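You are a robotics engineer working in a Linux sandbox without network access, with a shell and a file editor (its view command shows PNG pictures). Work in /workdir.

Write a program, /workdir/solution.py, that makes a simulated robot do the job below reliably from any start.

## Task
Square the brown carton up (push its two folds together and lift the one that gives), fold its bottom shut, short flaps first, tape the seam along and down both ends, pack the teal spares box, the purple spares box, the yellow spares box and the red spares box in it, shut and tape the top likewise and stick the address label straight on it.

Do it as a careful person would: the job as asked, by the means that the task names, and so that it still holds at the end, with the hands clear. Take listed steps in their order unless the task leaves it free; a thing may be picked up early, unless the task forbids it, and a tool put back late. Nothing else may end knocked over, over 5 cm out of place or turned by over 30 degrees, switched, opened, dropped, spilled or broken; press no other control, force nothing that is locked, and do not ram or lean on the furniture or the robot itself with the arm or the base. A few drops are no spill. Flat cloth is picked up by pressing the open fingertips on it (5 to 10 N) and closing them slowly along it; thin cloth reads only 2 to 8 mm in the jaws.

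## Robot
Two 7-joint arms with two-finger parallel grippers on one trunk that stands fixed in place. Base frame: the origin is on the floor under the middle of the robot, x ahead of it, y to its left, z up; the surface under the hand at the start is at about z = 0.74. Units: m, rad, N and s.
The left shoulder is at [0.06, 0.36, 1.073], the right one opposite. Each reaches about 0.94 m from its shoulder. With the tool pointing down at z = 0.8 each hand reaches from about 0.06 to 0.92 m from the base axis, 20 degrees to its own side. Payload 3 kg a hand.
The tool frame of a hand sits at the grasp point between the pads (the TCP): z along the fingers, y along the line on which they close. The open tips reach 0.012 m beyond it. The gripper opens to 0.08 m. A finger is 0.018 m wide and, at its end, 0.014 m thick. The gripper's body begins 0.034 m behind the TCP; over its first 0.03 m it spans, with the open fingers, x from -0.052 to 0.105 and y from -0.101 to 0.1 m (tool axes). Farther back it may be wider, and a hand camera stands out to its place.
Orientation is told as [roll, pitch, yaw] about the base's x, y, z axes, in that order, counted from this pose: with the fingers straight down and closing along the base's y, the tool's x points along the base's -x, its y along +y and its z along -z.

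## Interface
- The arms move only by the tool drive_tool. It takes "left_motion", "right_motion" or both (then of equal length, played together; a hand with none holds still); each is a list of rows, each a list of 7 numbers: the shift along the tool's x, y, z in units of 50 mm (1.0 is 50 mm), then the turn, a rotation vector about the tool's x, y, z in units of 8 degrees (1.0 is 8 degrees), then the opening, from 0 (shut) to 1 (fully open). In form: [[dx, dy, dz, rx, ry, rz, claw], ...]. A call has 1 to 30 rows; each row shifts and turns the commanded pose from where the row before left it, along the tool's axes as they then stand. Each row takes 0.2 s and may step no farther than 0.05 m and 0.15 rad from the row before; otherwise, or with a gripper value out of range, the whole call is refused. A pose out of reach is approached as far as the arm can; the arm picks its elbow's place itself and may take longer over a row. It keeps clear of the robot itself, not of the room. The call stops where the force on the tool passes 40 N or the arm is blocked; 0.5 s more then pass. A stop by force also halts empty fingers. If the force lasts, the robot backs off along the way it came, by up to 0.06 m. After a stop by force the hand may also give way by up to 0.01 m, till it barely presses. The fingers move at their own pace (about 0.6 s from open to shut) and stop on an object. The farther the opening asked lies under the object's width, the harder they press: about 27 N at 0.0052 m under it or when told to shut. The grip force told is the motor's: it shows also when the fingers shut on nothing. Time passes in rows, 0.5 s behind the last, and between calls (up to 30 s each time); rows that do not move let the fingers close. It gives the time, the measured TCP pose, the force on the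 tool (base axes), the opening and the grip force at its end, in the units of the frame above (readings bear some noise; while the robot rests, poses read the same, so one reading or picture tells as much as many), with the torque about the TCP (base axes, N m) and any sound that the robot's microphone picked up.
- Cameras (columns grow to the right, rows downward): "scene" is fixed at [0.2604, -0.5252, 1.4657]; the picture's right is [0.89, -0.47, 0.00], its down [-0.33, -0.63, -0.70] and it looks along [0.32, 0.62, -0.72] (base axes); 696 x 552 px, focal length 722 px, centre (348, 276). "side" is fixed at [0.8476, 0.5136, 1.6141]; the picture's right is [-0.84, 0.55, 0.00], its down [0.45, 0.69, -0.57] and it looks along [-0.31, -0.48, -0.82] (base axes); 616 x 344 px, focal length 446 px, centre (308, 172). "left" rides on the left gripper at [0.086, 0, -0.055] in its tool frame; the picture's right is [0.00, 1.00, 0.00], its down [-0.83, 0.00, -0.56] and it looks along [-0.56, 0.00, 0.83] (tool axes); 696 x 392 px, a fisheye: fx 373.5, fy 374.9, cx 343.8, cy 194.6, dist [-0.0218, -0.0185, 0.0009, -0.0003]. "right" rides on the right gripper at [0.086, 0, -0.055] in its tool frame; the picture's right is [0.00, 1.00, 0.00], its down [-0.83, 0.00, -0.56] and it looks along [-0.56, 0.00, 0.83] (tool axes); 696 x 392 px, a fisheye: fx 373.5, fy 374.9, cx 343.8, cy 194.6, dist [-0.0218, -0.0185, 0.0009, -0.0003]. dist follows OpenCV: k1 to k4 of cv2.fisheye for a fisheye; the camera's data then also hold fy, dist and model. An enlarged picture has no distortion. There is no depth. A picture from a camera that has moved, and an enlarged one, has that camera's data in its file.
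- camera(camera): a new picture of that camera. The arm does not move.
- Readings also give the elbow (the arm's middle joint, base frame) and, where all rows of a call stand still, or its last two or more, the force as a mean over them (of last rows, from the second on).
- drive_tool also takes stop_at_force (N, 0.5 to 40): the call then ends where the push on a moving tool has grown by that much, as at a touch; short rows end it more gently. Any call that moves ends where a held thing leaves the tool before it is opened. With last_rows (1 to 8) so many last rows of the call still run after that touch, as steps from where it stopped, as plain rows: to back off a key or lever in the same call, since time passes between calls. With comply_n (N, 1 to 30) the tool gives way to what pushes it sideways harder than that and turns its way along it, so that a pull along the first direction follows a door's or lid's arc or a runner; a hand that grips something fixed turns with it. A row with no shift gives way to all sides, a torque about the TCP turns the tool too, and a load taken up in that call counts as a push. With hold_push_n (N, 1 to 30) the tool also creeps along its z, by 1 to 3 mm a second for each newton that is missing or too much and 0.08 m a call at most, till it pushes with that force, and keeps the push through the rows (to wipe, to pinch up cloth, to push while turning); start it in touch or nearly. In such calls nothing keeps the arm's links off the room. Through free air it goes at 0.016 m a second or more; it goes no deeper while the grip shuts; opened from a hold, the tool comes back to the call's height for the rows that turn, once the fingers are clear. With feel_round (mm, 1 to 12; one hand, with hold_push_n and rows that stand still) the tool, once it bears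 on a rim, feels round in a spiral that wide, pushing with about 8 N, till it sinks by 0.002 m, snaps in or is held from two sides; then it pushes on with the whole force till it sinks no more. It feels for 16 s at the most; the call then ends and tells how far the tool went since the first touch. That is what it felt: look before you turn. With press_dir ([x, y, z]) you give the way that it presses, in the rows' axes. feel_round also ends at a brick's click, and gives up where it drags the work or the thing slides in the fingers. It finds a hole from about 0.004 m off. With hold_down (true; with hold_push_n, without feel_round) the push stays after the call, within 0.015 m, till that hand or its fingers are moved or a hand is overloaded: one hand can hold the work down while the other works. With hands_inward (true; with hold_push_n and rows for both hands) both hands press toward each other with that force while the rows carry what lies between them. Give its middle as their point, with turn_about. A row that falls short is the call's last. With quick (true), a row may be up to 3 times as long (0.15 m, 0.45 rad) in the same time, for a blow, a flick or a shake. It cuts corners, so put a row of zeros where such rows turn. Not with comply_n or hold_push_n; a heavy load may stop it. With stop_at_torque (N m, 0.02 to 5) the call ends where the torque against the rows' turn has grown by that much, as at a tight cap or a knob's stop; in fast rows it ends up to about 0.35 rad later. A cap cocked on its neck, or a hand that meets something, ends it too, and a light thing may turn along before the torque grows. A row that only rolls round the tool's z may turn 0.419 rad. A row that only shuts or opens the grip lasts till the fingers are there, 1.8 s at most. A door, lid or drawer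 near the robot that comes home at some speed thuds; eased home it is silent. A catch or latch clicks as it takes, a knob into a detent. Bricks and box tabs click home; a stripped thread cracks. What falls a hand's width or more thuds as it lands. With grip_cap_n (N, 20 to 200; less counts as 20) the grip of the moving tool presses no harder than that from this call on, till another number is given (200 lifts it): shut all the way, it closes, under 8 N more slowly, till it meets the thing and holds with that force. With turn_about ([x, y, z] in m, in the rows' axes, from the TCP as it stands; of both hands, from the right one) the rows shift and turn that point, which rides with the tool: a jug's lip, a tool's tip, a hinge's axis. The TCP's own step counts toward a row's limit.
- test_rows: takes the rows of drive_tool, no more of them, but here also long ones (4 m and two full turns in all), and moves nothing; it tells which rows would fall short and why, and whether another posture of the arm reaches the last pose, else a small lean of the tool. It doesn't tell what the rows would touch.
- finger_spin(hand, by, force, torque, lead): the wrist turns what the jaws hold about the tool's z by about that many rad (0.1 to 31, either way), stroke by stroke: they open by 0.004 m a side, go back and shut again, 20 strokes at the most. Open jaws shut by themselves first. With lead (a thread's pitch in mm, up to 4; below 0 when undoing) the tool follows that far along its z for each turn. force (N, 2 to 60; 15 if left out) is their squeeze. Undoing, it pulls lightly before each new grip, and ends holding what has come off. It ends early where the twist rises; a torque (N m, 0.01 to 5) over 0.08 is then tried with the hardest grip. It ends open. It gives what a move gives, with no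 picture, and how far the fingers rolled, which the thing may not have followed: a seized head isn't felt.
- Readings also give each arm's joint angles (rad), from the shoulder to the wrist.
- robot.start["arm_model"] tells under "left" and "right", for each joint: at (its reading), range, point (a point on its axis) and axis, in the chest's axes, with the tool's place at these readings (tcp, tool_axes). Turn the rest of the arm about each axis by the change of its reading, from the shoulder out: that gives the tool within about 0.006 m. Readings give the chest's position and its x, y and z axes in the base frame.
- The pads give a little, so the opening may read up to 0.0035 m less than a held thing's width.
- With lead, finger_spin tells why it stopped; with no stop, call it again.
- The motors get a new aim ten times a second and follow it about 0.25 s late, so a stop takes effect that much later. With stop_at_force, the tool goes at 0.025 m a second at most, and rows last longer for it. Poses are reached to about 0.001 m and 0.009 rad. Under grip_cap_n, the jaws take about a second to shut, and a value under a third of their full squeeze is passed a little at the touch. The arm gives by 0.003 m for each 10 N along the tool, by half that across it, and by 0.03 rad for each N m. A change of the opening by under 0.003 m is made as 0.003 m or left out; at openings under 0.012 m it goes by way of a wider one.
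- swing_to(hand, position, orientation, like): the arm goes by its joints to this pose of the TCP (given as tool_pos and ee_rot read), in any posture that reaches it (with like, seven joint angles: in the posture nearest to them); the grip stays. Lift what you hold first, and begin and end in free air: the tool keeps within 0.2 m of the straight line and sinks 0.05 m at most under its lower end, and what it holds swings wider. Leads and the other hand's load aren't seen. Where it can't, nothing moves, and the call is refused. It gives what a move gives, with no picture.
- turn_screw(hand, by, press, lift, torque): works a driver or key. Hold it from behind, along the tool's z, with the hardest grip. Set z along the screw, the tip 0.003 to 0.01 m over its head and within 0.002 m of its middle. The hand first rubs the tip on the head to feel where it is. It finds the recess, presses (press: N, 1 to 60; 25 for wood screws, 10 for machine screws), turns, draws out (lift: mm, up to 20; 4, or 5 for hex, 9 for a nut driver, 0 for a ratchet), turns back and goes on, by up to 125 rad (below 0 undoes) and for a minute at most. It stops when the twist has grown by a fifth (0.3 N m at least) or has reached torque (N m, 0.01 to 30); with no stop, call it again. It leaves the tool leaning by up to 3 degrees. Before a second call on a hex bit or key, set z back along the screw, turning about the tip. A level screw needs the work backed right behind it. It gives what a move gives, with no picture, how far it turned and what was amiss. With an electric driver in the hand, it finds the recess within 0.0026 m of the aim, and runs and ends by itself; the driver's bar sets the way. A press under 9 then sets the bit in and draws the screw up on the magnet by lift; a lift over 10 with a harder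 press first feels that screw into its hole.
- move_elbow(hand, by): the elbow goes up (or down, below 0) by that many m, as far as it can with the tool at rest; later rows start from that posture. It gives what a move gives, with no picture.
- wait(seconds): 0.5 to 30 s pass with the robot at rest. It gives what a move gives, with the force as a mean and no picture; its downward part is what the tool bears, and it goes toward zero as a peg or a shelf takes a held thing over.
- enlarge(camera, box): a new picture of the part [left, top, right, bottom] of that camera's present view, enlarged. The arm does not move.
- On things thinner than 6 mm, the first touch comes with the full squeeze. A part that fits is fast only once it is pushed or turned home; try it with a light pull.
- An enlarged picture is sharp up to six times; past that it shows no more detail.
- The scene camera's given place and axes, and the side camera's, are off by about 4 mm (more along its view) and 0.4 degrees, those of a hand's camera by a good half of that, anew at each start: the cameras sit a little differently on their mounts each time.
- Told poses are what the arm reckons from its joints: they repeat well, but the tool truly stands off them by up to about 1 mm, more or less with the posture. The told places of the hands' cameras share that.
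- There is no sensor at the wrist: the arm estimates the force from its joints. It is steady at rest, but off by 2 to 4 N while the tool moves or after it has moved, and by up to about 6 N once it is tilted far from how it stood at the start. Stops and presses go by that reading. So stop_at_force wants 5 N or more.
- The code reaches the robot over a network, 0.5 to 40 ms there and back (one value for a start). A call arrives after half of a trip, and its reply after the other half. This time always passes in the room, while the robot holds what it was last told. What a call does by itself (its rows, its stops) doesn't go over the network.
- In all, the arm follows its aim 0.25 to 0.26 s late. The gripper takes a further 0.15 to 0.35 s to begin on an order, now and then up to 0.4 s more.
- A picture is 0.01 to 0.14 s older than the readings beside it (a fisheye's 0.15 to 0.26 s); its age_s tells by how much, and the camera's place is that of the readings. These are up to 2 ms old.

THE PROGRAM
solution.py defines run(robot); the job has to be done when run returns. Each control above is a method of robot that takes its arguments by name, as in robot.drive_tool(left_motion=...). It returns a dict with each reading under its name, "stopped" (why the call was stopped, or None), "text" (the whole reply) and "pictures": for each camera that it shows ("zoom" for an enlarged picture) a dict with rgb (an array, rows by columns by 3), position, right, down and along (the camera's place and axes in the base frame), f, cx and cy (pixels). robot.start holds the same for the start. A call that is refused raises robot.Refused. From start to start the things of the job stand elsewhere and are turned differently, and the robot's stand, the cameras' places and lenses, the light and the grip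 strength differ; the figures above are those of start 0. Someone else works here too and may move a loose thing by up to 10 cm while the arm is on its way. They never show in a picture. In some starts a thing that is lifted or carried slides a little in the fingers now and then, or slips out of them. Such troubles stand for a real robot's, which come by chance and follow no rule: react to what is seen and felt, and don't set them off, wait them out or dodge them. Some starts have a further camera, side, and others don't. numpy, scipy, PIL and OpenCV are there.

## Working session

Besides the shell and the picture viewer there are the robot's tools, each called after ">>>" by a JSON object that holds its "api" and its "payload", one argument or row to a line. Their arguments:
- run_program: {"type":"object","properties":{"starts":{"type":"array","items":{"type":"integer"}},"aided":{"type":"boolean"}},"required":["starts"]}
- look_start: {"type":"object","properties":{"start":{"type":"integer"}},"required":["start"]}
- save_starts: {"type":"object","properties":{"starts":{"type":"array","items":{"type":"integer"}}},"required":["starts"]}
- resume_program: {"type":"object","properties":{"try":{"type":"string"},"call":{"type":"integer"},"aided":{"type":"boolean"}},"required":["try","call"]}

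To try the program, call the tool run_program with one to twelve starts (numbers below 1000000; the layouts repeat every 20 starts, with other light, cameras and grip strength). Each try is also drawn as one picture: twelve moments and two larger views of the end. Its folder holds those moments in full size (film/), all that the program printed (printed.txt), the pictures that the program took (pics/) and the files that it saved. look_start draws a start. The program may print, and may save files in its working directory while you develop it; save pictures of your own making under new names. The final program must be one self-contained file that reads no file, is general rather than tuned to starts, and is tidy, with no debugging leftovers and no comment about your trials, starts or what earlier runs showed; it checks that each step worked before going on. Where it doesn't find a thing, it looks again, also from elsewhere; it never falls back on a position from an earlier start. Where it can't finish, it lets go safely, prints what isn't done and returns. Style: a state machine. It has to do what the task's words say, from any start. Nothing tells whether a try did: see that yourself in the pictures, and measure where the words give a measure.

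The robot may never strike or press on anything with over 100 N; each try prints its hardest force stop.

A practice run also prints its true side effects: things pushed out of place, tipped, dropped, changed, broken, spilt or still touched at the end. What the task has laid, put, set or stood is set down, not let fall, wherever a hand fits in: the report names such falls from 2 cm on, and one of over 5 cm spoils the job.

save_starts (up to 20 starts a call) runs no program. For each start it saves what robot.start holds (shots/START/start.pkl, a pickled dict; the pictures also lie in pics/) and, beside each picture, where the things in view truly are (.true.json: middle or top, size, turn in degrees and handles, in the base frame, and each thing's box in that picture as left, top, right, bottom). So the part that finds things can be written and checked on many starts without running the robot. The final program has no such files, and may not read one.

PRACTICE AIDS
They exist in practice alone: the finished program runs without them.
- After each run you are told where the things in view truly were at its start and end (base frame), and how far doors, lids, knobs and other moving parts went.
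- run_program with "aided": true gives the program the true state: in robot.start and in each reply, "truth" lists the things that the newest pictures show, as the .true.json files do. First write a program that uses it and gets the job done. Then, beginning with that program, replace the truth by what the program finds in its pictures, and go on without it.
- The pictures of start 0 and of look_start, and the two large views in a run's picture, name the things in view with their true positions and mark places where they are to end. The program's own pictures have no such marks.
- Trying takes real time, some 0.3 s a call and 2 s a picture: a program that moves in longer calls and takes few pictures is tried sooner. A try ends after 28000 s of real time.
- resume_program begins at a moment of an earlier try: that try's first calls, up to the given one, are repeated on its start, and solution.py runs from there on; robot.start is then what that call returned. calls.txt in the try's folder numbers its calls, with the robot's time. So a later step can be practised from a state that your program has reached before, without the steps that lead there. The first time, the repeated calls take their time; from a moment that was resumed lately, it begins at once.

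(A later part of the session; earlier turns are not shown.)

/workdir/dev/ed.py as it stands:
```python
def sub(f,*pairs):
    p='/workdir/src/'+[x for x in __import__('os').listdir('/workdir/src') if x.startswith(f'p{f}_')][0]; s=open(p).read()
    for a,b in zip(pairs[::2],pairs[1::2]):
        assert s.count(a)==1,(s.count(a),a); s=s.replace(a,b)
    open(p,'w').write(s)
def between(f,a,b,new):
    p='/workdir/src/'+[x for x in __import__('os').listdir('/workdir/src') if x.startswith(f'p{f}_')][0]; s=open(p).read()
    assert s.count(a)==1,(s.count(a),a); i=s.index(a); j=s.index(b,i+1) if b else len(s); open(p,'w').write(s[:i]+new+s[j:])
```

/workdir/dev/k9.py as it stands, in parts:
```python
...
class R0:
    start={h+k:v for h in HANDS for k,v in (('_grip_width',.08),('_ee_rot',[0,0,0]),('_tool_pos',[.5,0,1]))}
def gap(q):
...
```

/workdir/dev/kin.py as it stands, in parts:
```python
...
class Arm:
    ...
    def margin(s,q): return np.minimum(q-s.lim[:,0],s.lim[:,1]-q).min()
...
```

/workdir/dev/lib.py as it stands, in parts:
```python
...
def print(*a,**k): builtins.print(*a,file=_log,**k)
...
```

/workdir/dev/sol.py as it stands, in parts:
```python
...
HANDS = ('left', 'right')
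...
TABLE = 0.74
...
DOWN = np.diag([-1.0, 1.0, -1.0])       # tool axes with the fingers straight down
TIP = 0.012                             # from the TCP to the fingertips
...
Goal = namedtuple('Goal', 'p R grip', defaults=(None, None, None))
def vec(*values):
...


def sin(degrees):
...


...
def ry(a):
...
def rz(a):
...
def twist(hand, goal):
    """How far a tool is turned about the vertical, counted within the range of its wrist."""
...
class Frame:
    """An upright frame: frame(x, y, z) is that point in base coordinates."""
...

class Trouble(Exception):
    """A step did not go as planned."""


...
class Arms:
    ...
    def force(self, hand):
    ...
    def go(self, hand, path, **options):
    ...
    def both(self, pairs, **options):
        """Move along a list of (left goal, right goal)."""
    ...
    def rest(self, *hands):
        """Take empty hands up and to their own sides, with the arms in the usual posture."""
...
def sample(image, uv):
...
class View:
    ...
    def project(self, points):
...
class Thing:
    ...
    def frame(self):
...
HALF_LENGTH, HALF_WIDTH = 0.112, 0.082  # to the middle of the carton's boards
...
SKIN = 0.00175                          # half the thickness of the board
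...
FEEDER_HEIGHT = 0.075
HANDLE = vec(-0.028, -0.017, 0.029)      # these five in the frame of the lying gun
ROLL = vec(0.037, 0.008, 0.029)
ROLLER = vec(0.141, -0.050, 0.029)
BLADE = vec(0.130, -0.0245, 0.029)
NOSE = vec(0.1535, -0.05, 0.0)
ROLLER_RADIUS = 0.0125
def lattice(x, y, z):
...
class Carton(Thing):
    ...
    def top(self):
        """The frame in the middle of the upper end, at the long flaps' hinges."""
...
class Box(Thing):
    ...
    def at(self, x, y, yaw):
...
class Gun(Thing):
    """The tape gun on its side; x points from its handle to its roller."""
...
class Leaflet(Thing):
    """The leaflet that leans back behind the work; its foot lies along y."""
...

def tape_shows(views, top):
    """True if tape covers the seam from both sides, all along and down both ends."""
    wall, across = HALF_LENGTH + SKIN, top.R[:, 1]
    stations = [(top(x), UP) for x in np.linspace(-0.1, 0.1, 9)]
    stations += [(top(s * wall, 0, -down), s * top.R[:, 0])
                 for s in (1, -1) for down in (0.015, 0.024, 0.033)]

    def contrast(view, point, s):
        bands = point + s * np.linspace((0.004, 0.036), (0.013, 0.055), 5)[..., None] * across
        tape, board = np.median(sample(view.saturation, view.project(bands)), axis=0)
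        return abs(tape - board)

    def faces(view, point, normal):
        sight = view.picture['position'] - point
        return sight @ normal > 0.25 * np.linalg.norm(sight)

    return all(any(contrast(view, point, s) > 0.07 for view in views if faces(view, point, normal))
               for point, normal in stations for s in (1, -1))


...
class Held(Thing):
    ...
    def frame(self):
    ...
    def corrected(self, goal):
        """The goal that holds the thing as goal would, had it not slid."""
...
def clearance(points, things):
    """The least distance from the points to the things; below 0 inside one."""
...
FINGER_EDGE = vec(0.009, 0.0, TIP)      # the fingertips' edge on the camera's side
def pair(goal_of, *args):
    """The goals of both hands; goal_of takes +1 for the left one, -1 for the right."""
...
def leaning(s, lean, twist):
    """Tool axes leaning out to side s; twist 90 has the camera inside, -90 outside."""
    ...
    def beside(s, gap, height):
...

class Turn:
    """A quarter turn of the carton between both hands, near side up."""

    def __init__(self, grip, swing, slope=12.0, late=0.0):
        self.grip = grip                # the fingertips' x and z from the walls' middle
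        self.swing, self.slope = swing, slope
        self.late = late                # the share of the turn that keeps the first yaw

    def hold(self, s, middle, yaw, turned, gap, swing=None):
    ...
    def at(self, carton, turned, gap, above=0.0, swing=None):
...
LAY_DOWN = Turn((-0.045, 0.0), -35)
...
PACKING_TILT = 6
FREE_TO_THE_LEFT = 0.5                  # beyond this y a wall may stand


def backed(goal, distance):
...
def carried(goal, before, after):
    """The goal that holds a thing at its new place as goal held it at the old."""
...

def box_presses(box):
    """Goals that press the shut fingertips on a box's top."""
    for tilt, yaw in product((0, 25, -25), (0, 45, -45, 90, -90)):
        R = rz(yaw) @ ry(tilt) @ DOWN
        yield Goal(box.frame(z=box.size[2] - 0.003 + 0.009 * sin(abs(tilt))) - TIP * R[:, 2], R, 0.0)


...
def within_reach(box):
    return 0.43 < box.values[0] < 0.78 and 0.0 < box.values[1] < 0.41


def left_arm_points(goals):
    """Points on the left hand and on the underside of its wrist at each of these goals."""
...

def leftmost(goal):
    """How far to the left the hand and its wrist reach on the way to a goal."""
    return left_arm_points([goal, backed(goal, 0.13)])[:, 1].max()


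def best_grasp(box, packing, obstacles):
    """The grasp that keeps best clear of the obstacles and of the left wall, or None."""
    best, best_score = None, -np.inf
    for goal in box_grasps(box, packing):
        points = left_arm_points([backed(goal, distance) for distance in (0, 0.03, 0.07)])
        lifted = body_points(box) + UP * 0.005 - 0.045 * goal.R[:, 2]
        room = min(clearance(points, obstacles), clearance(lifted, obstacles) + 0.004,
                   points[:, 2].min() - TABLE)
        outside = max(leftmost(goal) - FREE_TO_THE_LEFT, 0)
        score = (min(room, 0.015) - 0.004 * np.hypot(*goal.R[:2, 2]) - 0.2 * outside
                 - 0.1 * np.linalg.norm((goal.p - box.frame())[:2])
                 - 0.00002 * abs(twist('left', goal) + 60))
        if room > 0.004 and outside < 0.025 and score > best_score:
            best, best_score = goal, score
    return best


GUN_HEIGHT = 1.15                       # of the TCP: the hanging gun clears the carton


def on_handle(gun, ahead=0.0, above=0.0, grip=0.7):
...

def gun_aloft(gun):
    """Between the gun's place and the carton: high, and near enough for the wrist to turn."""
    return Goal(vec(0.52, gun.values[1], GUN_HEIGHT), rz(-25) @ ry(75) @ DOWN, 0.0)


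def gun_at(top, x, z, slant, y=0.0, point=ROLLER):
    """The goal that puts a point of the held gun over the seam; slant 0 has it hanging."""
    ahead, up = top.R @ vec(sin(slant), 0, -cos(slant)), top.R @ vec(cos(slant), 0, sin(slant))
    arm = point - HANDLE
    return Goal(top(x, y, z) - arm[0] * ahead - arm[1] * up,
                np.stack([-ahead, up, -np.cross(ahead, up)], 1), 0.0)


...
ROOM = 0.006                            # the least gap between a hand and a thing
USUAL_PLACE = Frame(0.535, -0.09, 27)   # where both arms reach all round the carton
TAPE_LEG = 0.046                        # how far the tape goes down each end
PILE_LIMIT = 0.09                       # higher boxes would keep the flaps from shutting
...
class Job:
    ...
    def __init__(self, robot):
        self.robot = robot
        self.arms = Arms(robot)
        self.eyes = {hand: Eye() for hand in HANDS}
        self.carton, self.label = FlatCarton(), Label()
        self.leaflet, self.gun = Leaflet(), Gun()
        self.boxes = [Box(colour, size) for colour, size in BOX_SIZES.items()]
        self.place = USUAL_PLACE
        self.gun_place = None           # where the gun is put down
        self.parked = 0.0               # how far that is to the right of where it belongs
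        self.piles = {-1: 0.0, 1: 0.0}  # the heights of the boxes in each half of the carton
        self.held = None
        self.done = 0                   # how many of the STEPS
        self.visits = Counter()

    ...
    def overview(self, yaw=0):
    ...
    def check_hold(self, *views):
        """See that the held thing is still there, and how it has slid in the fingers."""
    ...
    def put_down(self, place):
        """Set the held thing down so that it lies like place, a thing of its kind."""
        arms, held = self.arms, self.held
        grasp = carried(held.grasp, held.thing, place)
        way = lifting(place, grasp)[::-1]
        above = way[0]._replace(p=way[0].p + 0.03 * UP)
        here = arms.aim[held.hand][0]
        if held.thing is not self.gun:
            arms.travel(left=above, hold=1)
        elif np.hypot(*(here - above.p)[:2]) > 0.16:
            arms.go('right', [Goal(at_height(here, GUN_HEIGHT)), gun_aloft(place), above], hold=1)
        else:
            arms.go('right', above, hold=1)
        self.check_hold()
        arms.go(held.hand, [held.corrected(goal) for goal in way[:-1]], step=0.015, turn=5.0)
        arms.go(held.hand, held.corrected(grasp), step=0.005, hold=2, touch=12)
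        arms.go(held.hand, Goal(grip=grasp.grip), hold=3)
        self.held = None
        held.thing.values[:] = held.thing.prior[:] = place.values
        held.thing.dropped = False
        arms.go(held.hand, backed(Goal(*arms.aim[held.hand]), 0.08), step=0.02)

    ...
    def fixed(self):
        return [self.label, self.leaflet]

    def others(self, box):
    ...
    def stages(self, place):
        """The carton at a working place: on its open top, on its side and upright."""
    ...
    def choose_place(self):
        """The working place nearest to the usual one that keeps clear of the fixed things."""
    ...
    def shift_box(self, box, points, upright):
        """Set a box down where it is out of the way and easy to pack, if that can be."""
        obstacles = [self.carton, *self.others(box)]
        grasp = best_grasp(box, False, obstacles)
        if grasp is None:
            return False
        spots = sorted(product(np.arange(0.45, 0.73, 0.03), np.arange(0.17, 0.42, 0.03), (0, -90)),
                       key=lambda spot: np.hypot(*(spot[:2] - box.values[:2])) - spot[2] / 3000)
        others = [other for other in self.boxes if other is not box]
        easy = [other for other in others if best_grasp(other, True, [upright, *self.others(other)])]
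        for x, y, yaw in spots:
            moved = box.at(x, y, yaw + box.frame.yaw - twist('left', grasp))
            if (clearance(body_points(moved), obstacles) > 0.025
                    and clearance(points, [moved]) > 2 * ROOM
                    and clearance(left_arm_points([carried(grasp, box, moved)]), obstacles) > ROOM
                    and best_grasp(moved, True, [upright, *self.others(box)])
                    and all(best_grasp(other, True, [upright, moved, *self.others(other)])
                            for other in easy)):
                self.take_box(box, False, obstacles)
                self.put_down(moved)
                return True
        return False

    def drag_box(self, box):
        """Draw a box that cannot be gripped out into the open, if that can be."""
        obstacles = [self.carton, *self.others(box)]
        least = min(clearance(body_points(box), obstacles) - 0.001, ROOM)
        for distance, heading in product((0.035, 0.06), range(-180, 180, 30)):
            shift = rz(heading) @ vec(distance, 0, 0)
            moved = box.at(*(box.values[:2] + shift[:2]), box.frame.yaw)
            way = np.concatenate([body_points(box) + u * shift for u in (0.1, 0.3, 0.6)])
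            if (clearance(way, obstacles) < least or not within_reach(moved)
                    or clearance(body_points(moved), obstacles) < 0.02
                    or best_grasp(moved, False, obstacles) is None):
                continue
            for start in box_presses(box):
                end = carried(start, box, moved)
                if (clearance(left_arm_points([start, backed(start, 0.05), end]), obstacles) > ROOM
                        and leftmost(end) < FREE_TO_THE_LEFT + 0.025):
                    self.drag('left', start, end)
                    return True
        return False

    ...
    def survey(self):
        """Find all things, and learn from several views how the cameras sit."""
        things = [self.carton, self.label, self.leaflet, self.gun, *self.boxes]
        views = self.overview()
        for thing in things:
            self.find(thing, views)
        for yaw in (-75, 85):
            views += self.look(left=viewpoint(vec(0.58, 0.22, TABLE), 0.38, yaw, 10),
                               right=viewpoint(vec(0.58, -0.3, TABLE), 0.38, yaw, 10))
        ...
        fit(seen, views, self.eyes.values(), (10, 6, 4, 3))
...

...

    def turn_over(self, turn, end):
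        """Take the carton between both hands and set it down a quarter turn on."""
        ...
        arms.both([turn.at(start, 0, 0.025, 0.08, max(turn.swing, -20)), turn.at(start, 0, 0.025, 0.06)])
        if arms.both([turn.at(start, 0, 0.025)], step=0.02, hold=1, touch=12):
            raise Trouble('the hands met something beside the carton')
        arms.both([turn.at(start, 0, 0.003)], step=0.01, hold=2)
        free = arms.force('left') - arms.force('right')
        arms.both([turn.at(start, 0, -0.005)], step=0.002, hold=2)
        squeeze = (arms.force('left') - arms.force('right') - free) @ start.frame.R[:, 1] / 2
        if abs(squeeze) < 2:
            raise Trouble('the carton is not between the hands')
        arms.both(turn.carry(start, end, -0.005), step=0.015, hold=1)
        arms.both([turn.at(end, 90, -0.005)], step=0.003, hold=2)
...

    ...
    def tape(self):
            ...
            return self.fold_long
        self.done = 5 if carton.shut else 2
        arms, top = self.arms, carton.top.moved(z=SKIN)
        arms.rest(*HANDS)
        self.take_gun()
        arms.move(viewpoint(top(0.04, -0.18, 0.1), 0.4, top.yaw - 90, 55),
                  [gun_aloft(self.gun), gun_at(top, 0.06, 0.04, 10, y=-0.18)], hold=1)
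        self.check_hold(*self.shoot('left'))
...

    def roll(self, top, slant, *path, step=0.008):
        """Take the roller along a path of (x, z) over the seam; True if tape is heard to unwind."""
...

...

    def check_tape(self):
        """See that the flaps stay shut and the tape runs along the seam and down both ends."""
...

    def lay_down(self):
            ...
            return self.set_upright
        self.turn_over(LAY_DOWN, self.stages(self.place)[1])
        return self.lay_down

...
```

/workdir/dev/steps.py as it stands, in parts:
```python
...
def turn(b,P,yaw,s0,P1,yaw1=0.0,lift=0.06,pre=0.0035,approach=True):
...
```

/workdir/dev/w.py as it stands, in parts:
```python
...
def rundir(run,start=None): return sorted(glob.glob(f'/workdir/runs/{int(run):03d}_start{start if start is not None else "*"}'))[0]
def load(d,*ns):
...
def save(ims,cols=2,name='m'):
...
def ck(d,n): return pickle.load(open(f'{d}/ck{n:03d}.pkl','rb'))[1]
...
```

View /workdir/runs/091_start28/film.png

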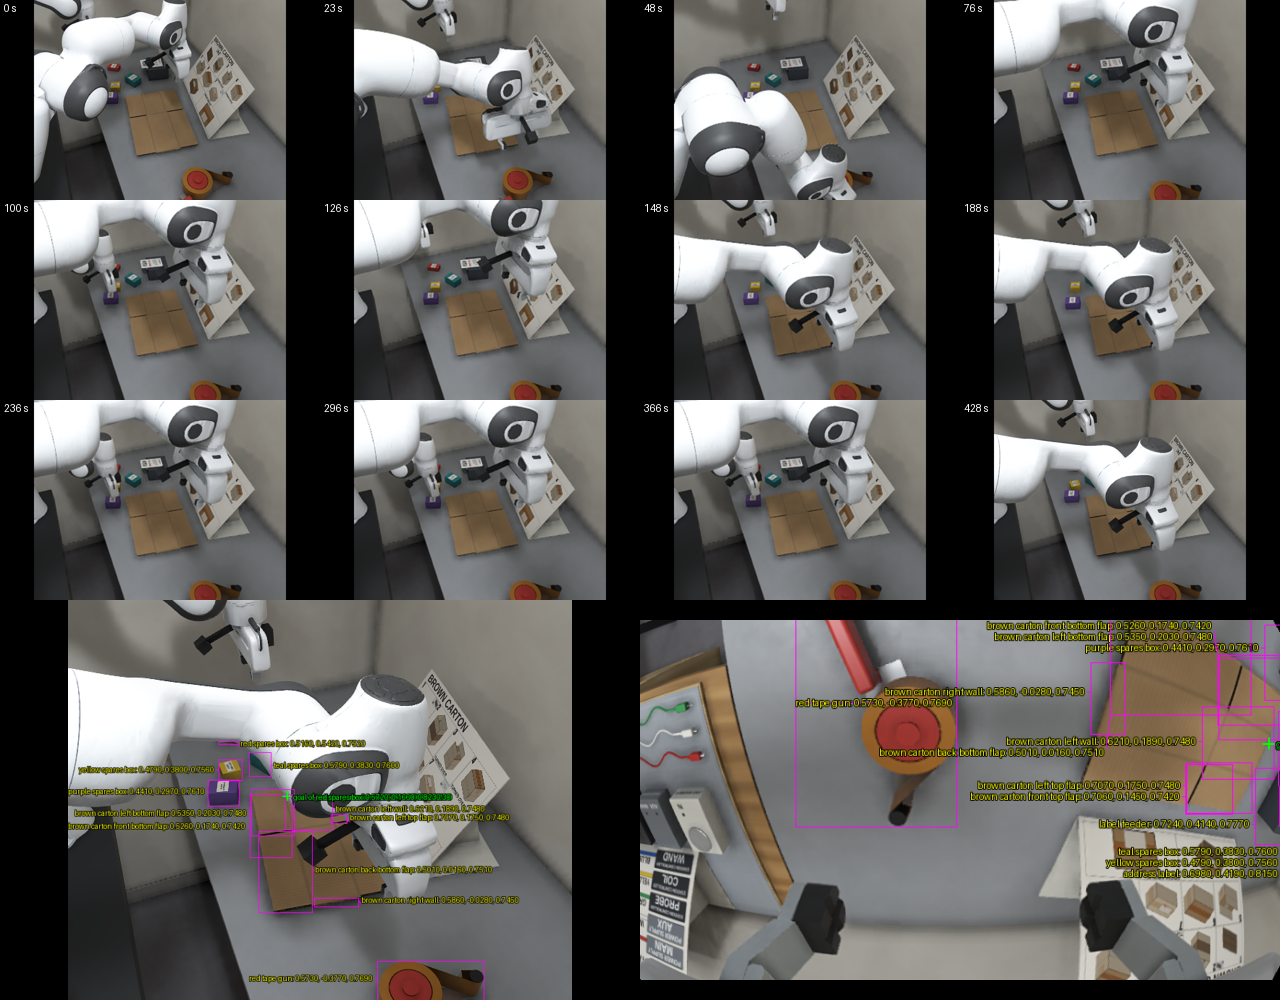

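```bash
cd /workdir/dev; ls; python3 - <<'E'
import json,glob,numpy as np
for s in range(20):
    T={}
    for f in glob.glob(f'/workdir/shots/{s}/pics/*.true.json'):
        d=json.load(open(f)); d=d if isinstance(d,list) else d.get('things',d)
        for t in d: T[t['name']]=t
    g=lambda n:T[n].get('centre',T[n].get('middle')) if n in T else [np.nan]*3
    ys=[g(c+' spares box')[1] for c in('teal','purple','yellow','red')]; xs=[g(c+' spares box')[0] for c in('teal','purple','yellow','red')]
    print(s,'boxy %.2f..%.2f x %.2f..%.2f'%(min(ys),max(ys),min(xs),max(xs)),'carton %.2f %.2f'%tuple(g('brown carton')[:2]),'label %.2f %.2f'%tuple(g('address label')[:2]),'leaf %.2f %.2f'%tuple(g('carton leaflet')[:2]),T.get('carton leaflet',{}).get('yaw'),'gun',np.load(f'gun{s}.npy').round(2))
E
cat > ortho.py <<'E'
from w import *
ims=[]
for st in sys.argv[2:]:
    d=rundir(sys.argv[1],st); vs,_=load(d,2,5,8,11)
    g=np.stack(np.meshgrid(np.arange(.95,.2,-.0025),np.arange(.9,.1,-.0025),indexing='ij'),-1); P=np.dstack([g,np.full(g.shape[:2],TABLE)])
    v=vs[0]; im=sample(v.picture['rgb'],v.project(P))[...,::-1].copy()
    for y in (.5,.6,.7): cv2.line(im,(int((.9-y)/.0025),0),(int((.9-y)/.0025),20),(0,255,0),1)
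    cv2.putText(im,st,(2,14),0,.5,(0,255,255)); ims.append(im)
save(ims,4)
E
python3 ortho.py 91 20 24 25 26 27 28 29 30 31 32 34 38
```

```text
B
L
S
T
__pycache__
c1.py
c2.py
ed.py
ends.py
exp.py
g1.py
gt.py
gun0.npy
gun1.npy
gun10.npy
gun11.npy
gun12.npy
gun13.npy
gun14.npy
gun15.npy
gun16.npy
gun17.npy
gun18.npy
gun19.npy
gun2.npy
gun3.npy
gun4.npy
gun5.npy
gun6.npy
gun7.npy
gun8.npy
gun9.npy
harness.py
k1.py
k4.py
k5.py
k6.py
k7.py
k8.py
k9.py
kin.py
lay.py
lay2.py
lib.py
lib0.py
m.py
meas1.py
montage.py
sol.py
steps.py
t_flap.py
t_gunheld.py
t_handle.py
t_held.py
t_tape.py
v1.py
v2.py
v3.py
w.py
0 boxy 0.18..0.43 x 0.40..0.69 carton 0.51 0.06 label 0.67 0.32 leaf nan nan None gun [ 0.54 -0.32 22.75]
1 boxy 0.15..0.29 x 0.46..0.68 carton 0.58 -0.01 label 0.77 0.23 leaf nan nan None gun [ 0.61 -0.42 12.43]
2 boxy 0.11..0.34 x 0.46..0.60 carton 0.62 -0.04 label 0.72 0.17 leaf nan nan None gun [ 0.66 -0.43  6.17]
3 boxy 0.10..0.35 x 0.43..0.78 carton 0.57 -0.04 label 0.73 0.21 leaf nan nan None gun [ 0.6  -0.45 10.17]
4 boxy 0.18..0.41 x 0.39..0.61 carton 0.53 0.04 label 0.70 0.19 leaf nan nan None gun [  0.62  -0.42 -12.35]
5 boxy 0.23..0.35 x 0.46..0.63 carton 0.52 0.04 label 0.70 0.20 leaf nan nan None gun [ 0.62 -0.47 74.96]
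6 boxy 0.17..0.36 x 0.46..0.64 carton 0.48 -0.07 label 0.76 0.12 leaf nan nan None gun [ 0.7  -0.46  4.73]
7 boxy 0.27..0.43 x 0.42..0.58 carton 0.48 0.04 label 0.71 0.14 leaf nan nan None gun [ 0.54 -0.42 17.24]
8 boxy 0.29..0.54 x 0.43..0.58 carton 0.62 0.16 label 0.70 0.42 leaf nan nan None gun [ 0.57 -0.31 17.73]
9 boxy 0.12..0.34 x 0.36..0.55 carton 0.48 -0.06 label 0.56 0.17 leaf nan nan None gun [ 0.55 -0.46 13.41]
10 boxy 0.16..0.34 x 0.46..0.63 carton 0.56 -0.03 label 0.76 0.14 leaf nan nan None gun [ 0.63 -0.48 -3.57]
11 boxy 0.18..0.38 x 0.42..0.59 carton 0.56 0.01 label 0.71 0.23 leaf nan nan None gun [ 0.62 -0.43 10.79]
12 boxy 0.17..0.34 x 0.40..0.63 carton 0.52 -0.04 label 0.68 0.21 leaf nan nan None gun [ 0.55 -0.44 10.18]
13 boxy 0.17..0.33 x 0.41..0.58 carton 0.60 0.00 label 0.68 0.21 leaf nan nan None gun [ 0.55 -0.44 10.32]
14 boxy 0.09..0.34 x 0.49..0.65 carton 0.58 -0.07 label 0.78 0.23 leaf nan nan None gun [ 0.6  -0.44 29.84]
15 boxy 0.12..0.34 x 0.47..0.59 carton 0.63 -0.05 label 0.67 0.21 leaf nan nan None gun [ 0.62 -0.39 -0.45]
16 boxy 0.18..0.38 x 0.41..0.70 carton 0.53 0.02 label 0.64 0.33 leaf nan nan None gun [ 0.61 -0.36 17.64]
17 boxy 0.11..0.32 x 0.49..0.71 carton 0.51 -0.00 label 0.75 0.24 leaf 0.92 -0.07 -95.0 gun [ 0.71 -0.46  2.95]
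18 boxy 0.07..0.22 x 0.47..0.63 carton 0.64 -0.09 label 0.74 0.21 leaf nan nan None gun [ 0.68 -0.43 -9.49]
19 boxy 0.08..0.35 x 0.44..0.76 carton 0.57 -0.04 label 0.73 0.21 leaf nan nan None gun [ 0.6  -0.44 10.34]
```

View /workdir/v/m.png

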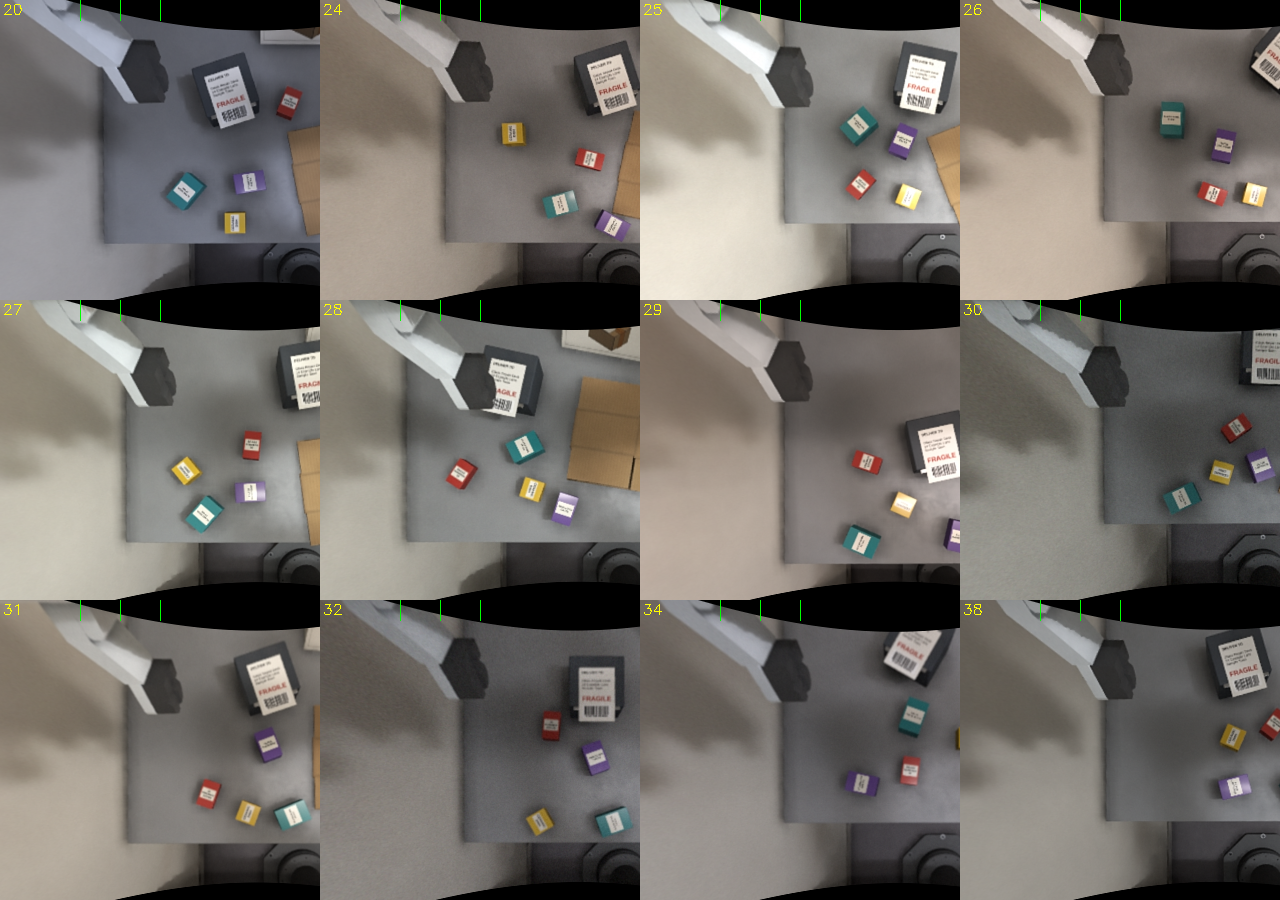

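```bash
cd /workdir/dev; cat lay2.py | head -50; cat > t_wall.py <<'E'
from w import *
def wall_y(views):
    ys = np.arange(0.48, 0.8, 0.004)
    steps = 0
    for view in views:
        uv = view.project(np.moveaxis(lattice(np.arange(0.42, 0.6, 0.01), ys, [TABLE]).reshape(len(ys), -1, 3), 0, 0))
        shade = np.median(sample(view.light, uv), axis=1)
        steps = steps + (shade[4:] - shade[:-4]) * (sample(view.open, uv).mean(axis=1) > 0.9)[4:]
    k=steps.argmax(); o=steps.copy(); o[max(k-6,0):k+7]=0
    return ys[2+k].round(3), steps.max().round(2), o.max().round(2)
for d in sorted(glob.glob('/workdir/runs/091_*')+glob.glob('/workdir/runs/088_*')):
    vs,_=load(d,2,5); print(d[-7:],*wall_y(vs),'|',*wall_y(vs[:1]))
E
python3 t_wall.py
```

```text
from v1 import *
import os
def layout(k):
    T=truth(k); c=T['brown carton']; yaw=c['yaw']+90; P=vec(*c['centre'])+rz(yaw)@vec(0,-.08,0); flat=FlatCarton(P[0],P[1],yaw)
    boxes={}
    for n,s in BOX_SIZES.items():
        t=T.get(n+' spares box')
        if t: b=Box(n,s); b.values[:]=*t['centre'][:2],t['yaw']+90; boxes[n]=b
    t=T['address label']; lab=Label(*t['centre'][:2],t['yaw']+90)
    f=f'/workdir/dev/gun{k}.npy'
    if not os.path.exists(f):
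        st=pickle.load(open(f'/workdir/shots/{k}/start.pkl','rb')); p=st['pictures']['right']; v=[View(p,Eye(),toolpose(p),.08)]
        g=Gun(); sc=g.search(v); fit([g],v); print('gun',k,round(sc,2),round(g.support,2),g.values); np.save(f,g.values)
    return flat,boxes,lab,Gun(*np.load(f))
if __name__=='__main__':
  for k in range(20):
    flat,boxes,lab,gun=layout(k); F=flat.frame
    sq=swept(squaring_approach(F)+squaring_arc(F,np.linspace(2,131,14))+squaring_lay_down(F)[::4]+squaring_release(F))
    ly=Carton(Frame(*F(0,0.002)[:2],F.yaw),True,False)
    s=f'{k:2d} sq: fe {clearance(sq,[lab])*1e3:4.0f} gun {clearance(sq,[gun])*1e3:4.0f} bx {[int(clearance(sq,[b])*1e3) for b in boxes.values()]}'
    for y in (-0.05,-0.09,-0.13):
        W=Frame(.535,y,27); up=Carton(W,False,False); l2=Carton(Frame(.535,y,8),True,True); ur=Carton(W,False,True,0,-15)
        sw=[STAND_UP.sweep(ly,up),np.concatenate([LAY_DOWN.sweep(up,l2),SET_UPRIGHT.sweep(l2,ur)])]
        s+=f' | {y}: fe {[int(clearance(p,[lab])*1e3) for p in sw]} gun {[int(clearance(p,[gun])*1e3) for p in sw]} {int(clearance(hand_points([on_handle(gun)]),[up])*1e3)}'
    print(s.replace(', ',' '))
_start1 0.552 0.89 0.08 | 0.552 0.44 0.03
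start13 0.552 0.88 0.06 | 0.556 0.43 0.01
start17 0.548 0.89 0.07 | 0.548 0.42 0.04
start18 0.552 0.9 0.05 | 0.552 0.42 0.02
_start2 0.544 0.98 0.07 | 0.544 0.48 0.04
_start3 0.548 0.91 0.05 | 0.548 0.46 0.03
start20 0.652 0.75 0.13 | 0.652 0.38 0.07
start24 0.6 0.81 0.08 | 0.6 0.39 0.04
start25 0.552 0.83 0.03 | 0.548 0.38 0.04
start26 0.552 0.93 0.04 | 0.552 0.43 0.02
start27 0.596 0.84 0.1 | 0.596 0.42 0.05
start28 0.696 0.68 0.12 | 0.696 0.32 0.09
start29 0.552 0.83 0.02 | 0.552 0.4 0.01
start30 0.552 0.88 0.06 | 0.552 0.45 0.03
start31 0.592 0.8 0.08 | 0.592 0.4 0.04
start32 0.552 0.88 0.05 | 0.552 0.43 0.01
start34 0.552 0.89 0.05 | 0.552 0.42 0.02
start38 0.548 0.97 0.05 | 0.548 0.49 0.03
```

```bash
cd /workdir/dev; python3 - <<'E'
from ed import *
sub(3,'''def tape_shows(views, top):''','''class Wall(Thing):
    """The wall to the left of the table, with a margin."""

    blocks = [(-1.0, 2.0, -0.028, 1.0, 1.0)]

    def measure(self, views):
        """Its foot is where the views grow lighter most steeply."""
        along, across = np.arange(0.42, 0.6, 0.01), np.arange(0.48, 0.8, 0.004)
        points = lattice(along, across, [TABLE]).reshape(len(across), -1, 3)
        light = sum(np.median(sample(view.light, view.project(points)), axis=1) for view in views)
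        self.values[1] = across[2 + np.argmax(light[4:] - light[:-4])]


def tape_shows(views, top):''',
'''HANDLE = vec(-0.028, -0.017, 0.029)      # these five in the frame of the lying gun''','''HANDLE = vec(-0.028, -0.017, 0.029)     # these four in the frame of the lying gun''',
'''BLADE = vec(0.130, -0.0245, 0.029)
''','')
sub(4,'''FREE_TO_THE_LEFT = 0.5                  # beyond this y a wall may stand
''','',
'''    return 0.43 < box.values[0] < 0.78 and 0.0 < box.values[1] < 0.41''','''    return 0.43 < box.values[0] < 0.78 and box.values[1] > 0''',
'''def leftmost(goal):
    """How far to the left the hand and its wrist reach on the way to a goal."""
    return left_arm_points([goal, backed(goal, 0.13)])[:, 1].max()


''','',
'''keeps best clear of the obstacles and of the left wall, or None''','''keeps best clear of the obstacles, or None''',
'''(0, 0.03, 0.07)])''','''(0, 0.03, 0.07, 0.13)])''',
'''        outside = max(leftmost(goal) - FREE_TO_THE_LEFT, 0)
        score = (min(room, 0.015) - 0.004 * np.hypot(*goal.R[:2, 2]) - 0.2 * outside
''','''        score = (min(room, 0.015) - 0.004 * np.hypot(*goal.R[:2, 2])
''',
'''room > 0.004 and outside < 0.025 and score''','''room > 0.004 and score''',
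'''GUN_HEIGHT = 1.15                       # of the TCP: the hanging gun clears the carton
''','''GUN_HEIGHT = 1.15                       # of the TCP: the hanging gun clears the carton
GUN_ALOFT = Goal(vec(0.54, -0.4, 1.09), rz(-50) @ ry(60) @ DOWN, 0.0)   # between table and carton
''',
'''def gun_at(top, x, z, slant, y=0.0, point=ROLLER):
    """The goal that puts a point of the held gun over the seam; slant 0 has it hanging."""''','''def gun_at(top, x, z, slant, y=0.0):
    """The goal that puts the held gun's roller over the seam; slant 0 has the gun hanging."""''',
'''arm = point - HANDLE''','''arm = ROLLER - HANDLE''',
'''class Turn:''','''def on_side(s, top, gap, above=0.0):
    """Fingertips from above on a long wall, a little under its upper edge."""
    R = top.R @ leaning(s, 33, -90)
    return Goal(top(0, s * (HALF_WIDTH + SKIN + gap), above - 0.03) - R @ (FINGER_EDGE * (-1, 1, 1)), R, 1.0)


class Turn:''',
'''def box_presses(box):
    """Goals that press the shut fingertips on a box's top."""
    for tilt, yaw in product((0, 25, -25), (0, 45, -45, 90, -90)):
        R = rz(yaw) @ ry(tilt) @ DOWN
        yield Goal(box.frame(z=box.size[2] - 0.003 + 0.009 * sin(abs(tilt))) - TIP * R[:, 2], R, 0.0)''',
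'''def box_presses(box, shift):
    """Goals that press the shut fingertips on a box's top, far back so that it does not tip."""
    behind = -np.sign(np.round(box.frame.R.T @ shift, 3)) * (box.size / 2 - 0.004)
    for tilt, yaw in product((0, 25, -25), (0, 45, -45, 90, -90)):
        R = rz(yaw) @ ry(tilt) @ DOWN
        tips = box.frame(*behind[:2], box.size[2] - 0.002 + 0.009 * sin(abs(tilt)))
        yield Goal(tips - TIP * R[:, 2], R, 0.0)''')
between(4,'def gun_aloft(gun):','def gun_at(','')
sub(5,'TAPE_LEG = 0.046 ','TAPE_LEG = 0.042 ',
'''self.leaflet, self.gun = Leaflet(), Gun()''','''self.leaflet, self.wall, self.gun = Leaflet(), Wall(), Gun()''',
'''return [self.label, self.leaflet]''','''return [self.label, self.leaflet, self.wall]''',
'''        views = self.overview()
        for thing in things:''','''        views = self.overview()
        self.wall.measure(views[::2])
        for thing in things:''',
'''gun_aloft(place), above]''','''GUN_ALOFT, above]''',
'''[gun_aloft(self.gun), gun_at''','''[GUN_ALOFT, gun_at''',
'''np.arange(0.17, 0.42, 0.03), (0, -90))''','''np.arange(0.17, 0.55, 0.03), (0, -90))''',
'''        for distance, heading in product((0.035, 0.06), range(-180, 180, 30)):
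            shift = rz(heading) @ vec(distance, 0, 0)
''','''        for distance, heading in product((0.035, 0.06), (0, 180, 45, -45, 135, -135, 90, -90)):
            shift = box.frame.R @ rz(heading) @ vec(distance, 0, 0)
''',
'''            for start in box_presses(box):
                end = carried(start, box, moved)
                if (clearance(left_arm_points([start, backed(start, 0.05), end]), obstacles) > ROOM
                        and leftmost(end) < FREE_TO_THE_LEFT + 0.025):''','''            for start in box_presses(box, shift):
                end = carried(start, box, moved)
                if clearance(left_arm_points([start, backed(start, 0.05), end]), obstacles) > ROOM:''',
'''        if arms.both([turn.at(start, 0, 0.025)], step=0.02, hold=1, touch=12):
            raise Trouble('the hands met something beside the carton')
        arms.both([turn.at(start, 0, 0.003)], step=0.01, hold=2)
        free = arms.force('left') - arms.force('right')
        arms.both([turn.at(start, 0, -0.005)], step=0.002, hold=2)
        squeeze = (arms.force('left') - arms.force('right') - free) @ start.frame.R[:, 1] / 2
        if abs(squeeze) < 2:
            raise Trouble('the carton is not between the hands')
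''','''        self.clasp(lambda gap: turn.at(start, 0, gap))
''',
'''    def turn_over(self, turn, end):''','''    def clasp(self, beside):
        """Press both hands on the carton's long walls; beside(gap) gives their goals."""
        arms = self.arms
        if arms.both([beside(0.025)], step=0.02, hold=1, touch=12):
            raise Trouble('the hands met something beside the carton')
        arms.both([beside(0.003)], step=0.01, hold=2)
        free = arms.force('left') - arms.force('right')
        arms.both([beside(-0.005)], step=0.002, hold=2)
        if abs((arms.force('left') - arms.force('right') - free) @ self.carton.frame.R[:, 1]) < 4:
            raise Trouble('the carton is not between the hands')

    def shift_carton(self, place):
        """Lift the standing carton a little between both hands and set it down at place."""
        arms, start = self.arms, self.carton.top
        end = Frame(*place.origin[:2], place.yaw, start.origin[2])
        arms.rest(*HANDS)
        arms.both([pair(on_side, start, 0.025, above) for above in (0.16, 0.06)])
        self.clasp(lambda gap: pair(on_side, start, gap))
        arms.both([pair(on_side, between(start, end, u), -0.005, 0.008) for u in np.linspace(0, 1, 7)],
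                  step=0.008, turn=3.0, hold=1)
        arms.both([pair(on_side, end, -0.005)], step=0.003, hold=2)
        arms.both([pair(on_side, end, 0.025), pair(on_side, end, 0.025, 0.08)], step=0.012)
        self.carton.values[:3] = *place.origin[:2], place.yaw

    def turn_over(self, turn, end):''',
'''        self.turn_over(LAY_DOWN, self.stages(self.place)[1])
        return''','''        lying = self.stages(self.place)[1]
        if astray(self.carton.frame, lying.frame):
            self.shift_carton(lying.frame)
        else:
            self.turn_over(LAY_DOWN, lying)
        return''',
'''        self.done = 5 if carton.shut else 2
''','''        self.done = 5 if carton.shut else 2
        if astray(carton.frame, self.place):
            self.shift_carton(self.place)
            return self.tape
''')
sub(1,'''class Trouble(Exception):''','''def between(a, b, u):
    x, y, z = a.origin + u * (b.origin - a.origin)
    return Frame(x, y, a.yaw + u * (b.yaw - a.yaw), z)


def astray(frame, place):
    return np.linalg.norm(frame.origin - place.origin) > 0.04 or abs(frame.yaw - place.yaw) > 10


class Trouble(Exception):''')
between(5,'    def roll(self, top, slant','    def check_tape(self):','''    def roll(self, top, *path, step=0.008):
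        """Take the roller along a path of (x, z, slant); True if tape is heard to unwind."""
        self.arms.heard = ''
        self.arms.go('right', [self.held.corrected(gun_at(top, *place)) for place in path],
                     step=step, turn=3.5, hold=2)
        return 'rip' in self.arms.heard

    def tape_far_end(self, top):
        """Press the tape's end onto the far wall and roll up over the edge."""
        arms, r, wall = self.arms, ROLLER_RADIUS, HALF_LENGTH + SKIN
        arms.go('right', [gun_at(top, 0.15, 0.03, 0, y=-0.05), gun_at(top, 0.15, -0.03, 5)])
        self.check_hold()
        self.roll(top, (wall + r + 0.006, -TAPE_LEG, 5))
        for x in wall + r - np.arange(0.005, 0.016, 0.002):
            if self.roll(top, (x, -TAPE_LEG, 5), step=0.004):
                break
        x -= 0.004
        self.roll(top, (x, -TAPE_LEG, 5))
        if not self.roll(top, (x, 0.004, 5)):
            raise Trouble('the tape does not stick to the far wall')
        self.roll(top, (x, r + 0.003, 5), (wall - 0.012, r + 0.003, 5), step=0.004)
        free = arms.force('right')[2]
        self.roll(top, (wall - 0.014, r - 0.005, 5), step=0.004)
        push = arms.force('right')[2] - free
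        self.held.values[0] -= np.clip(push - 12, -10, 10) * 0.0004
        self.roll(top, (wall - 0.018, r - 0.005, 5), (0.07, r - 0.005, 5))

    def tape_near_end(self, top):
        """Roll along the seam and down the near wall, and cut the tape there."""
        r, wall = ROLLER_RADIUS, -HALF_LENGTH - SKIN
        self.check_hold()
        if not self.roll(top, (wall + 0.004, r - 0.005, 5)):
            raise Trouble('the tape does not stick to the seam')
        self.roll(top, *((wall + 0.004, r + 0.001, slant) for slant in np.linspace(5, 72, 11)))
        self.check_hold()
        clear = wall - r - 0.006
        self.roll(top, (wall - 0.009, r + 0.001, 72), (clear, 0.005, 72), (clear, -0.01, 72))
        for x in wall - r + np.arange(0.005, 0.018, 0.003):
            self.roll(top, (x, -0.01, 72), step=0.004)
            if self.roll(top, (x, -TAPE_LEG, 72)):
                break
            self.roll(top, (x - 0.004, -0.01, 72))
        self.roll(top, *((x - 0.009, -TAPE_LEG, slant) for slant in np.linspace(72, 36, 7)))
        for x in x + np.arange(-0.006, 0.009, 0.002):
            if 'snap' in self.arms.heard:
                break
            self.roll(top, (x, -TAPE_LEG, 36), step=0.004)
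        if 'snap' not in self.arms.heard:
            raise Trouble('the tape was not cut')
        self.roll(top, (wall - 0.045, -TAPE_LEG, 36))

''')
E
cd ..; dev/S ""; cat > dev/t_plan.py <<'E'
from w import *
import io,contextlib
from multiprocessing import Pool
class R0:
    start={h+k:v for h in HANDS for k,v in (('_grip_width',.08),('_ee_rot',[0,0,0]),('_tool_pos',[.5,0,1]))}
class Plan(Job):
    def locate(s,*a): pass
    def take_box(s,box,packing,obs): s.b=box; s.g=best_grasp(box,packing,obs)
    def put_down(s,m): s.out.append(f'{s.b.colour[0]}({m.values[0]:.2f},{m.values[1]:.2f})'); s.b.values[:]=m.values
    def shift_gun(s,d): s.out.append(f'gun{d:.2f}'); s.gun.values[1]-=d
    def drag(s,hand,a,b):
        if hand=='right': s.carton.values[:]=*b.p[:2],twist('right',b); s.out.append('flat(%.2f,%.2f,%.0f)'%tuple(s.carton.values))
        else:
            box=min(s.boxes,key=lambda x:np.linalg.norm(x.values[:2]-a.p[:2])); box.values[:2]+=(b.p-a.p)[:2]; s.out.append('DRAG'+box.colour[0])
def job(d):
    j=Plan(R0); n=min(int(f[-7:-4]) for f in glob.glob(d+'/ck*.pkl') if not f.endswith('000.pkl')); w=j.wall; vars(j).update(ck(d,n)); j.wall=w
    w.measure(load(d,2,5)[0]); j.out=[]; j.place=j.choose_place(); return j
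def plan(j):
    try:
        for k in range(16):
            if j.clear().__name__!='clear': break
        else: j.out.append('ENDLESS')
        up=j.stages(j.place)[2]
        while j.boxes:
            if best_grasp(j.boxes[0],True,[up,*j.others(j.boxes[0])]) is None: j.out.append('NOPACK')
            j.boxes.pop(0)
    except Trouble as e: j.out.append('TROUBLE '+str(e))
    return ' '.join(j.out)
def one(d):
    t=time.time(); j=job(d); return f'{d[-7:]} {j.place.origin[:2]} {plan(j)} {time.time()-t:.0f}s'
DIRS=sorted(glob.glob('/workdir/runs/091_*')+glob.glob('/workdir/runs/088_*'))
if __name__=='__main__':
    for l in Pool(4).map(one,DIRS): print(l)
E
cd dev; nproc; python3 t_plan.py
```

```text
2
_start1 [ 0.535 -0.09 ] p(0.57,0.20) y(0.60,0.29) 4s
start13 [ 0.535 -0.09 ] r(0.60,0.38) flat(0.55,-0.09,-4) 2s
start17 [ 0.535 -0.09 ] r(0.63,0.20) 1s
start18 [ 0.535 -0.09 ] gun0.05 t(0.48,0.32) r(0.63,0.32) 2s
_start2 [ 0.535 -0.09 ] gun0.07 flat(0.65,-0.16,12) 2s
_start3 [ 0.535 -0.09 ] r(0.54,0.17) 2s
start20 [ 0.535 -0.09 ] gun0.10 r(0.57,0.44) 2s
start24 [ 0.535 -0.09 ] p(0.51,0.38) r(0.54,0.23) flat(0.51,-0.07,-4) 3s
start25 [ 0.535 -0.09 ] flat(0.52,-0.03,12) 1s
start26 [ 0.535 -0.09 ]  1s
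start27 [ 0.535 -0.09 ]  1s
start28 [ 0.535 -0.09 ] gun0.06 DRAGt p(0.45,0.47) flat(0.57,0.08,-4) 3s
start29 [ 0.485 -0.15 ] flat(0.45,-0.14,-0) 1s
start30 [ 0.535 -0.09 ] flat(0.54,-0.11,-4) 1s
start31 [ 0.535 -0.09 ]  1s
start32 [ 0.535 -0.09 ] DRAGr 1s
start34 [ 0.535 -0.09 ] gun0.06 y(0.60,0.32) 1s
start38 [ 0.535 -0.09 ] gun0.05 t(0.48,0.32) r(0.63,0.32) 1s
```

```bash
cd /workdir; grep -c drag runs/091_*/trace.txt | tr '\n' ' ' | sed 's/runs.091_start//g; s/.trace.txt//g'; echo; grep drag runs/091_start32/trace.txt | cut -c1-130; grep drag runs/091_start30/trace.txt | cut -c1-120 | awk 'NR%4==3'; sed -n 1,22p runs/091_start30/log.txt | cut -c1-150; grep -A8 "^\[326" runs/091_start30/log.txt | cut -c1-150;  grep -A16 "^\[326" runs/091_start30/log.txt | tail -8 | cut -c1-150
```

```text
20:4 24:4 25:4 26:0 27:0 28:56 29:4 30:28 31:0 32:4 34:0 38:0 
23 36s drag_box:1506>drag:1513 L[0.612 0.339 0.822] F[-0.8 -0.9 0.3] T[0.12 -0.08 -0.01] w0.0 g28.9 q[0.2 0.4 -0.1 2.3 1.2 0.3 -1.
24 38s drag_box:1506>drag:1514 L[0.624 0.326 0.784] F[-2.2 -1.4 0.5] T[0.07 -0.16 0.3] w0.0 g28.9 q[0.1 0.5 -0.0 2.2 1.3 0.3 -1.9]
25 41s drag_box:1506>drag:1515 L[0.593 0.324 0.78] F[4.5 0.4 7.0] T[0.08 0.06 -0.02] w0.0 g29.0 q[0.1 0.5 0.0 2.2 1.4 0.2 -2.1] el
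26 42s drag_box:1506>drag:1516 L[0.577 0.339 0.822] F[-0.6 -0.5 -0.4] T[0.15 0.08 0.0] w0.0 g28.6 q[0.1 0.4 -0.0 2.4 1.3 0.3 -1.9]
25 40s clear:1550>drag:1515 R[0.541 -0.109 0.765] F[-3.3 1.3 21.3] T[-0.23 0.17 -0.53] w0.0799 g0.0 q[0.2 0.6 0.3 2.2 -0
38 62s clear:1550>drag:1515 R[0.542 -0.109 0.765] F[-2.5 -1.0 22.4] T[-0.14 0.28 -0.66] w0.0799 g0.1 q[0.2 0.6 0.3 2.2 -
51 83s clear:1550>drag:1515 R[0.543 -0.11 0.765] F[-4.6 -0.3 21.2] T[0.0 -0.04 -0.5] w0.0799 g0.1 q[0.2 0.6 0.3 2.2 -0.4
64 103s clear:1550>drag:1515 R[0.54 -0.109 0.765] F[-4.1 2.3 21.4] T[-0.3 0.12 -0.51] w0.0799 g0.1 q[0.2 0.6 0.3 2.2 -0.
77 123s clear:1550>drag:1515 R[0.543 -0.11 0.765] F[-4.2 -0.7 22.1] T[-0.24 0.08 -0.54] w0.0799 g0.0 q[0.2 0.6 0.3 2.2 -
90 142s clear:1550>drag:1515 R[0.54 -0.11 0.765] F[-5.6 -0.8 20.4] T[-0.09 -0.07 -0.57] w0.0799 g0.0 q[0.2 0.6 0.3 2.2 -
103 161s clear:1550>drag:1515 R[0.541 -0.11 0.765] F[-3.9 -0.9 21.5] T[-0.13 0.22 -0.51] w0.0799 g0.1 q[0.2 0.6 0.2 2.2 
[0|0s] survey
     place [0.535 -0.09] [-1.3 0.6 0.6 -0.3 0.2 0.3] [0.1 1.4 2.2 -0.1 0.0 0.2] Leaflet[0.832 -0.167] [-5.5] s0.99
[16|26s] clear
[29|47s] clear
[42|68s] clear
[55|89s] clear
[68|109s] clear
[81|129s] clear
[94|149s] clear
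[107|168s] clear
[115|177s] square
     118 near FlatCarton[0.541 -0.111] [-8.0] s1.00 err[1.3 0.1 -0.0]
     121 near FlatCarton[0.541 -0.111] [-8.0] s0.84 err[1.3 -0.1 -0.0]
[134|266s] stand_up
     137 find Carton/Lo[0.543 -0.104] [-8.0 2.0 -0.0 4.0 -1.0 2.0] s0.99 err[0.5 -5.4] z0.853 yaw -98.0 lw=88 bw=92
[150|304s] stand_up
     153 find Carton/So[0.537 -0.091] [28.0 0.0 1.0 0.0 0.0 3.0] s0.97 err[1.7 -0.6] z0.871 yaw -153.0 bw=90 rw=90 lw=90
[155|314s] spread
     158 find Carton/So[0.537 -0.09] [27.0 0.0 0.0 0.0 0.0 2.0] s0.97 err[1.6 -0.2] z0.871 yaw -153.0 bw=90 lw=90 rw=90
     158 find Carton/So[0.537 -0.09] [28.0 1.0 85.0 81.0 2.0 3.0] s0.74 err[1.4 -0.1] z0.871 yaw -153.0 bw=90 lw=90 rw=90
     161 near Carton/So[0.536 -0.09] [27.0 1.0 -1.0 -1.0 -1.0 0.0] s0.97 err[0.6 -0.0] z0.871 yaw -153.0 bw=90 lw=90 rw=90
[167|333s] fold_short
[326|676s] pack
     329 find Carton/Ss[0.533 -0.09] [28.0 -2.0 1.0 0.0 -15.0 -15.0] s0.99 err[0.9 0.0] z0.792 yaw 27.0 bt=-15 ft=-15 bw=92 rw=88 lw=88 rb=91 lb=90
      area teal 0
      area purple 0
      area yellow 0
      area red 0
     341 near teal[0.461 0.341] [-64.8] s1.00 err[0.9 0.8 0.2]
    343 reach_down:1317 drive_tool  stopped in row 7 (left hand): the force on the tool changed by as much as was asked; the commanded p 
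!! pack: the fingers met something on the way down
[347|709s] pack
     350 find Carton/Ss[0.534 -0.091] [28.0 -2.0 1.0 0.0 -15.0 -15.0] s0.99 err[1.1 -0.2] z0.792 yaw 27.0 bt=-15 ft=-15 bw=92 rw=88 lw=88 rb=91 lb=90
      area teal 0
      area purple 0
      area yellow 0
      area red 0
     362 near teal[0.529 0.363] [-62.8] s1.00 err[0.6 0.5 0.2]
     366 held teal [-0.5 -0.4 1.2 0.4 0.8] s1.00 true[-0.0 -0.0 0.0] tilt0
```

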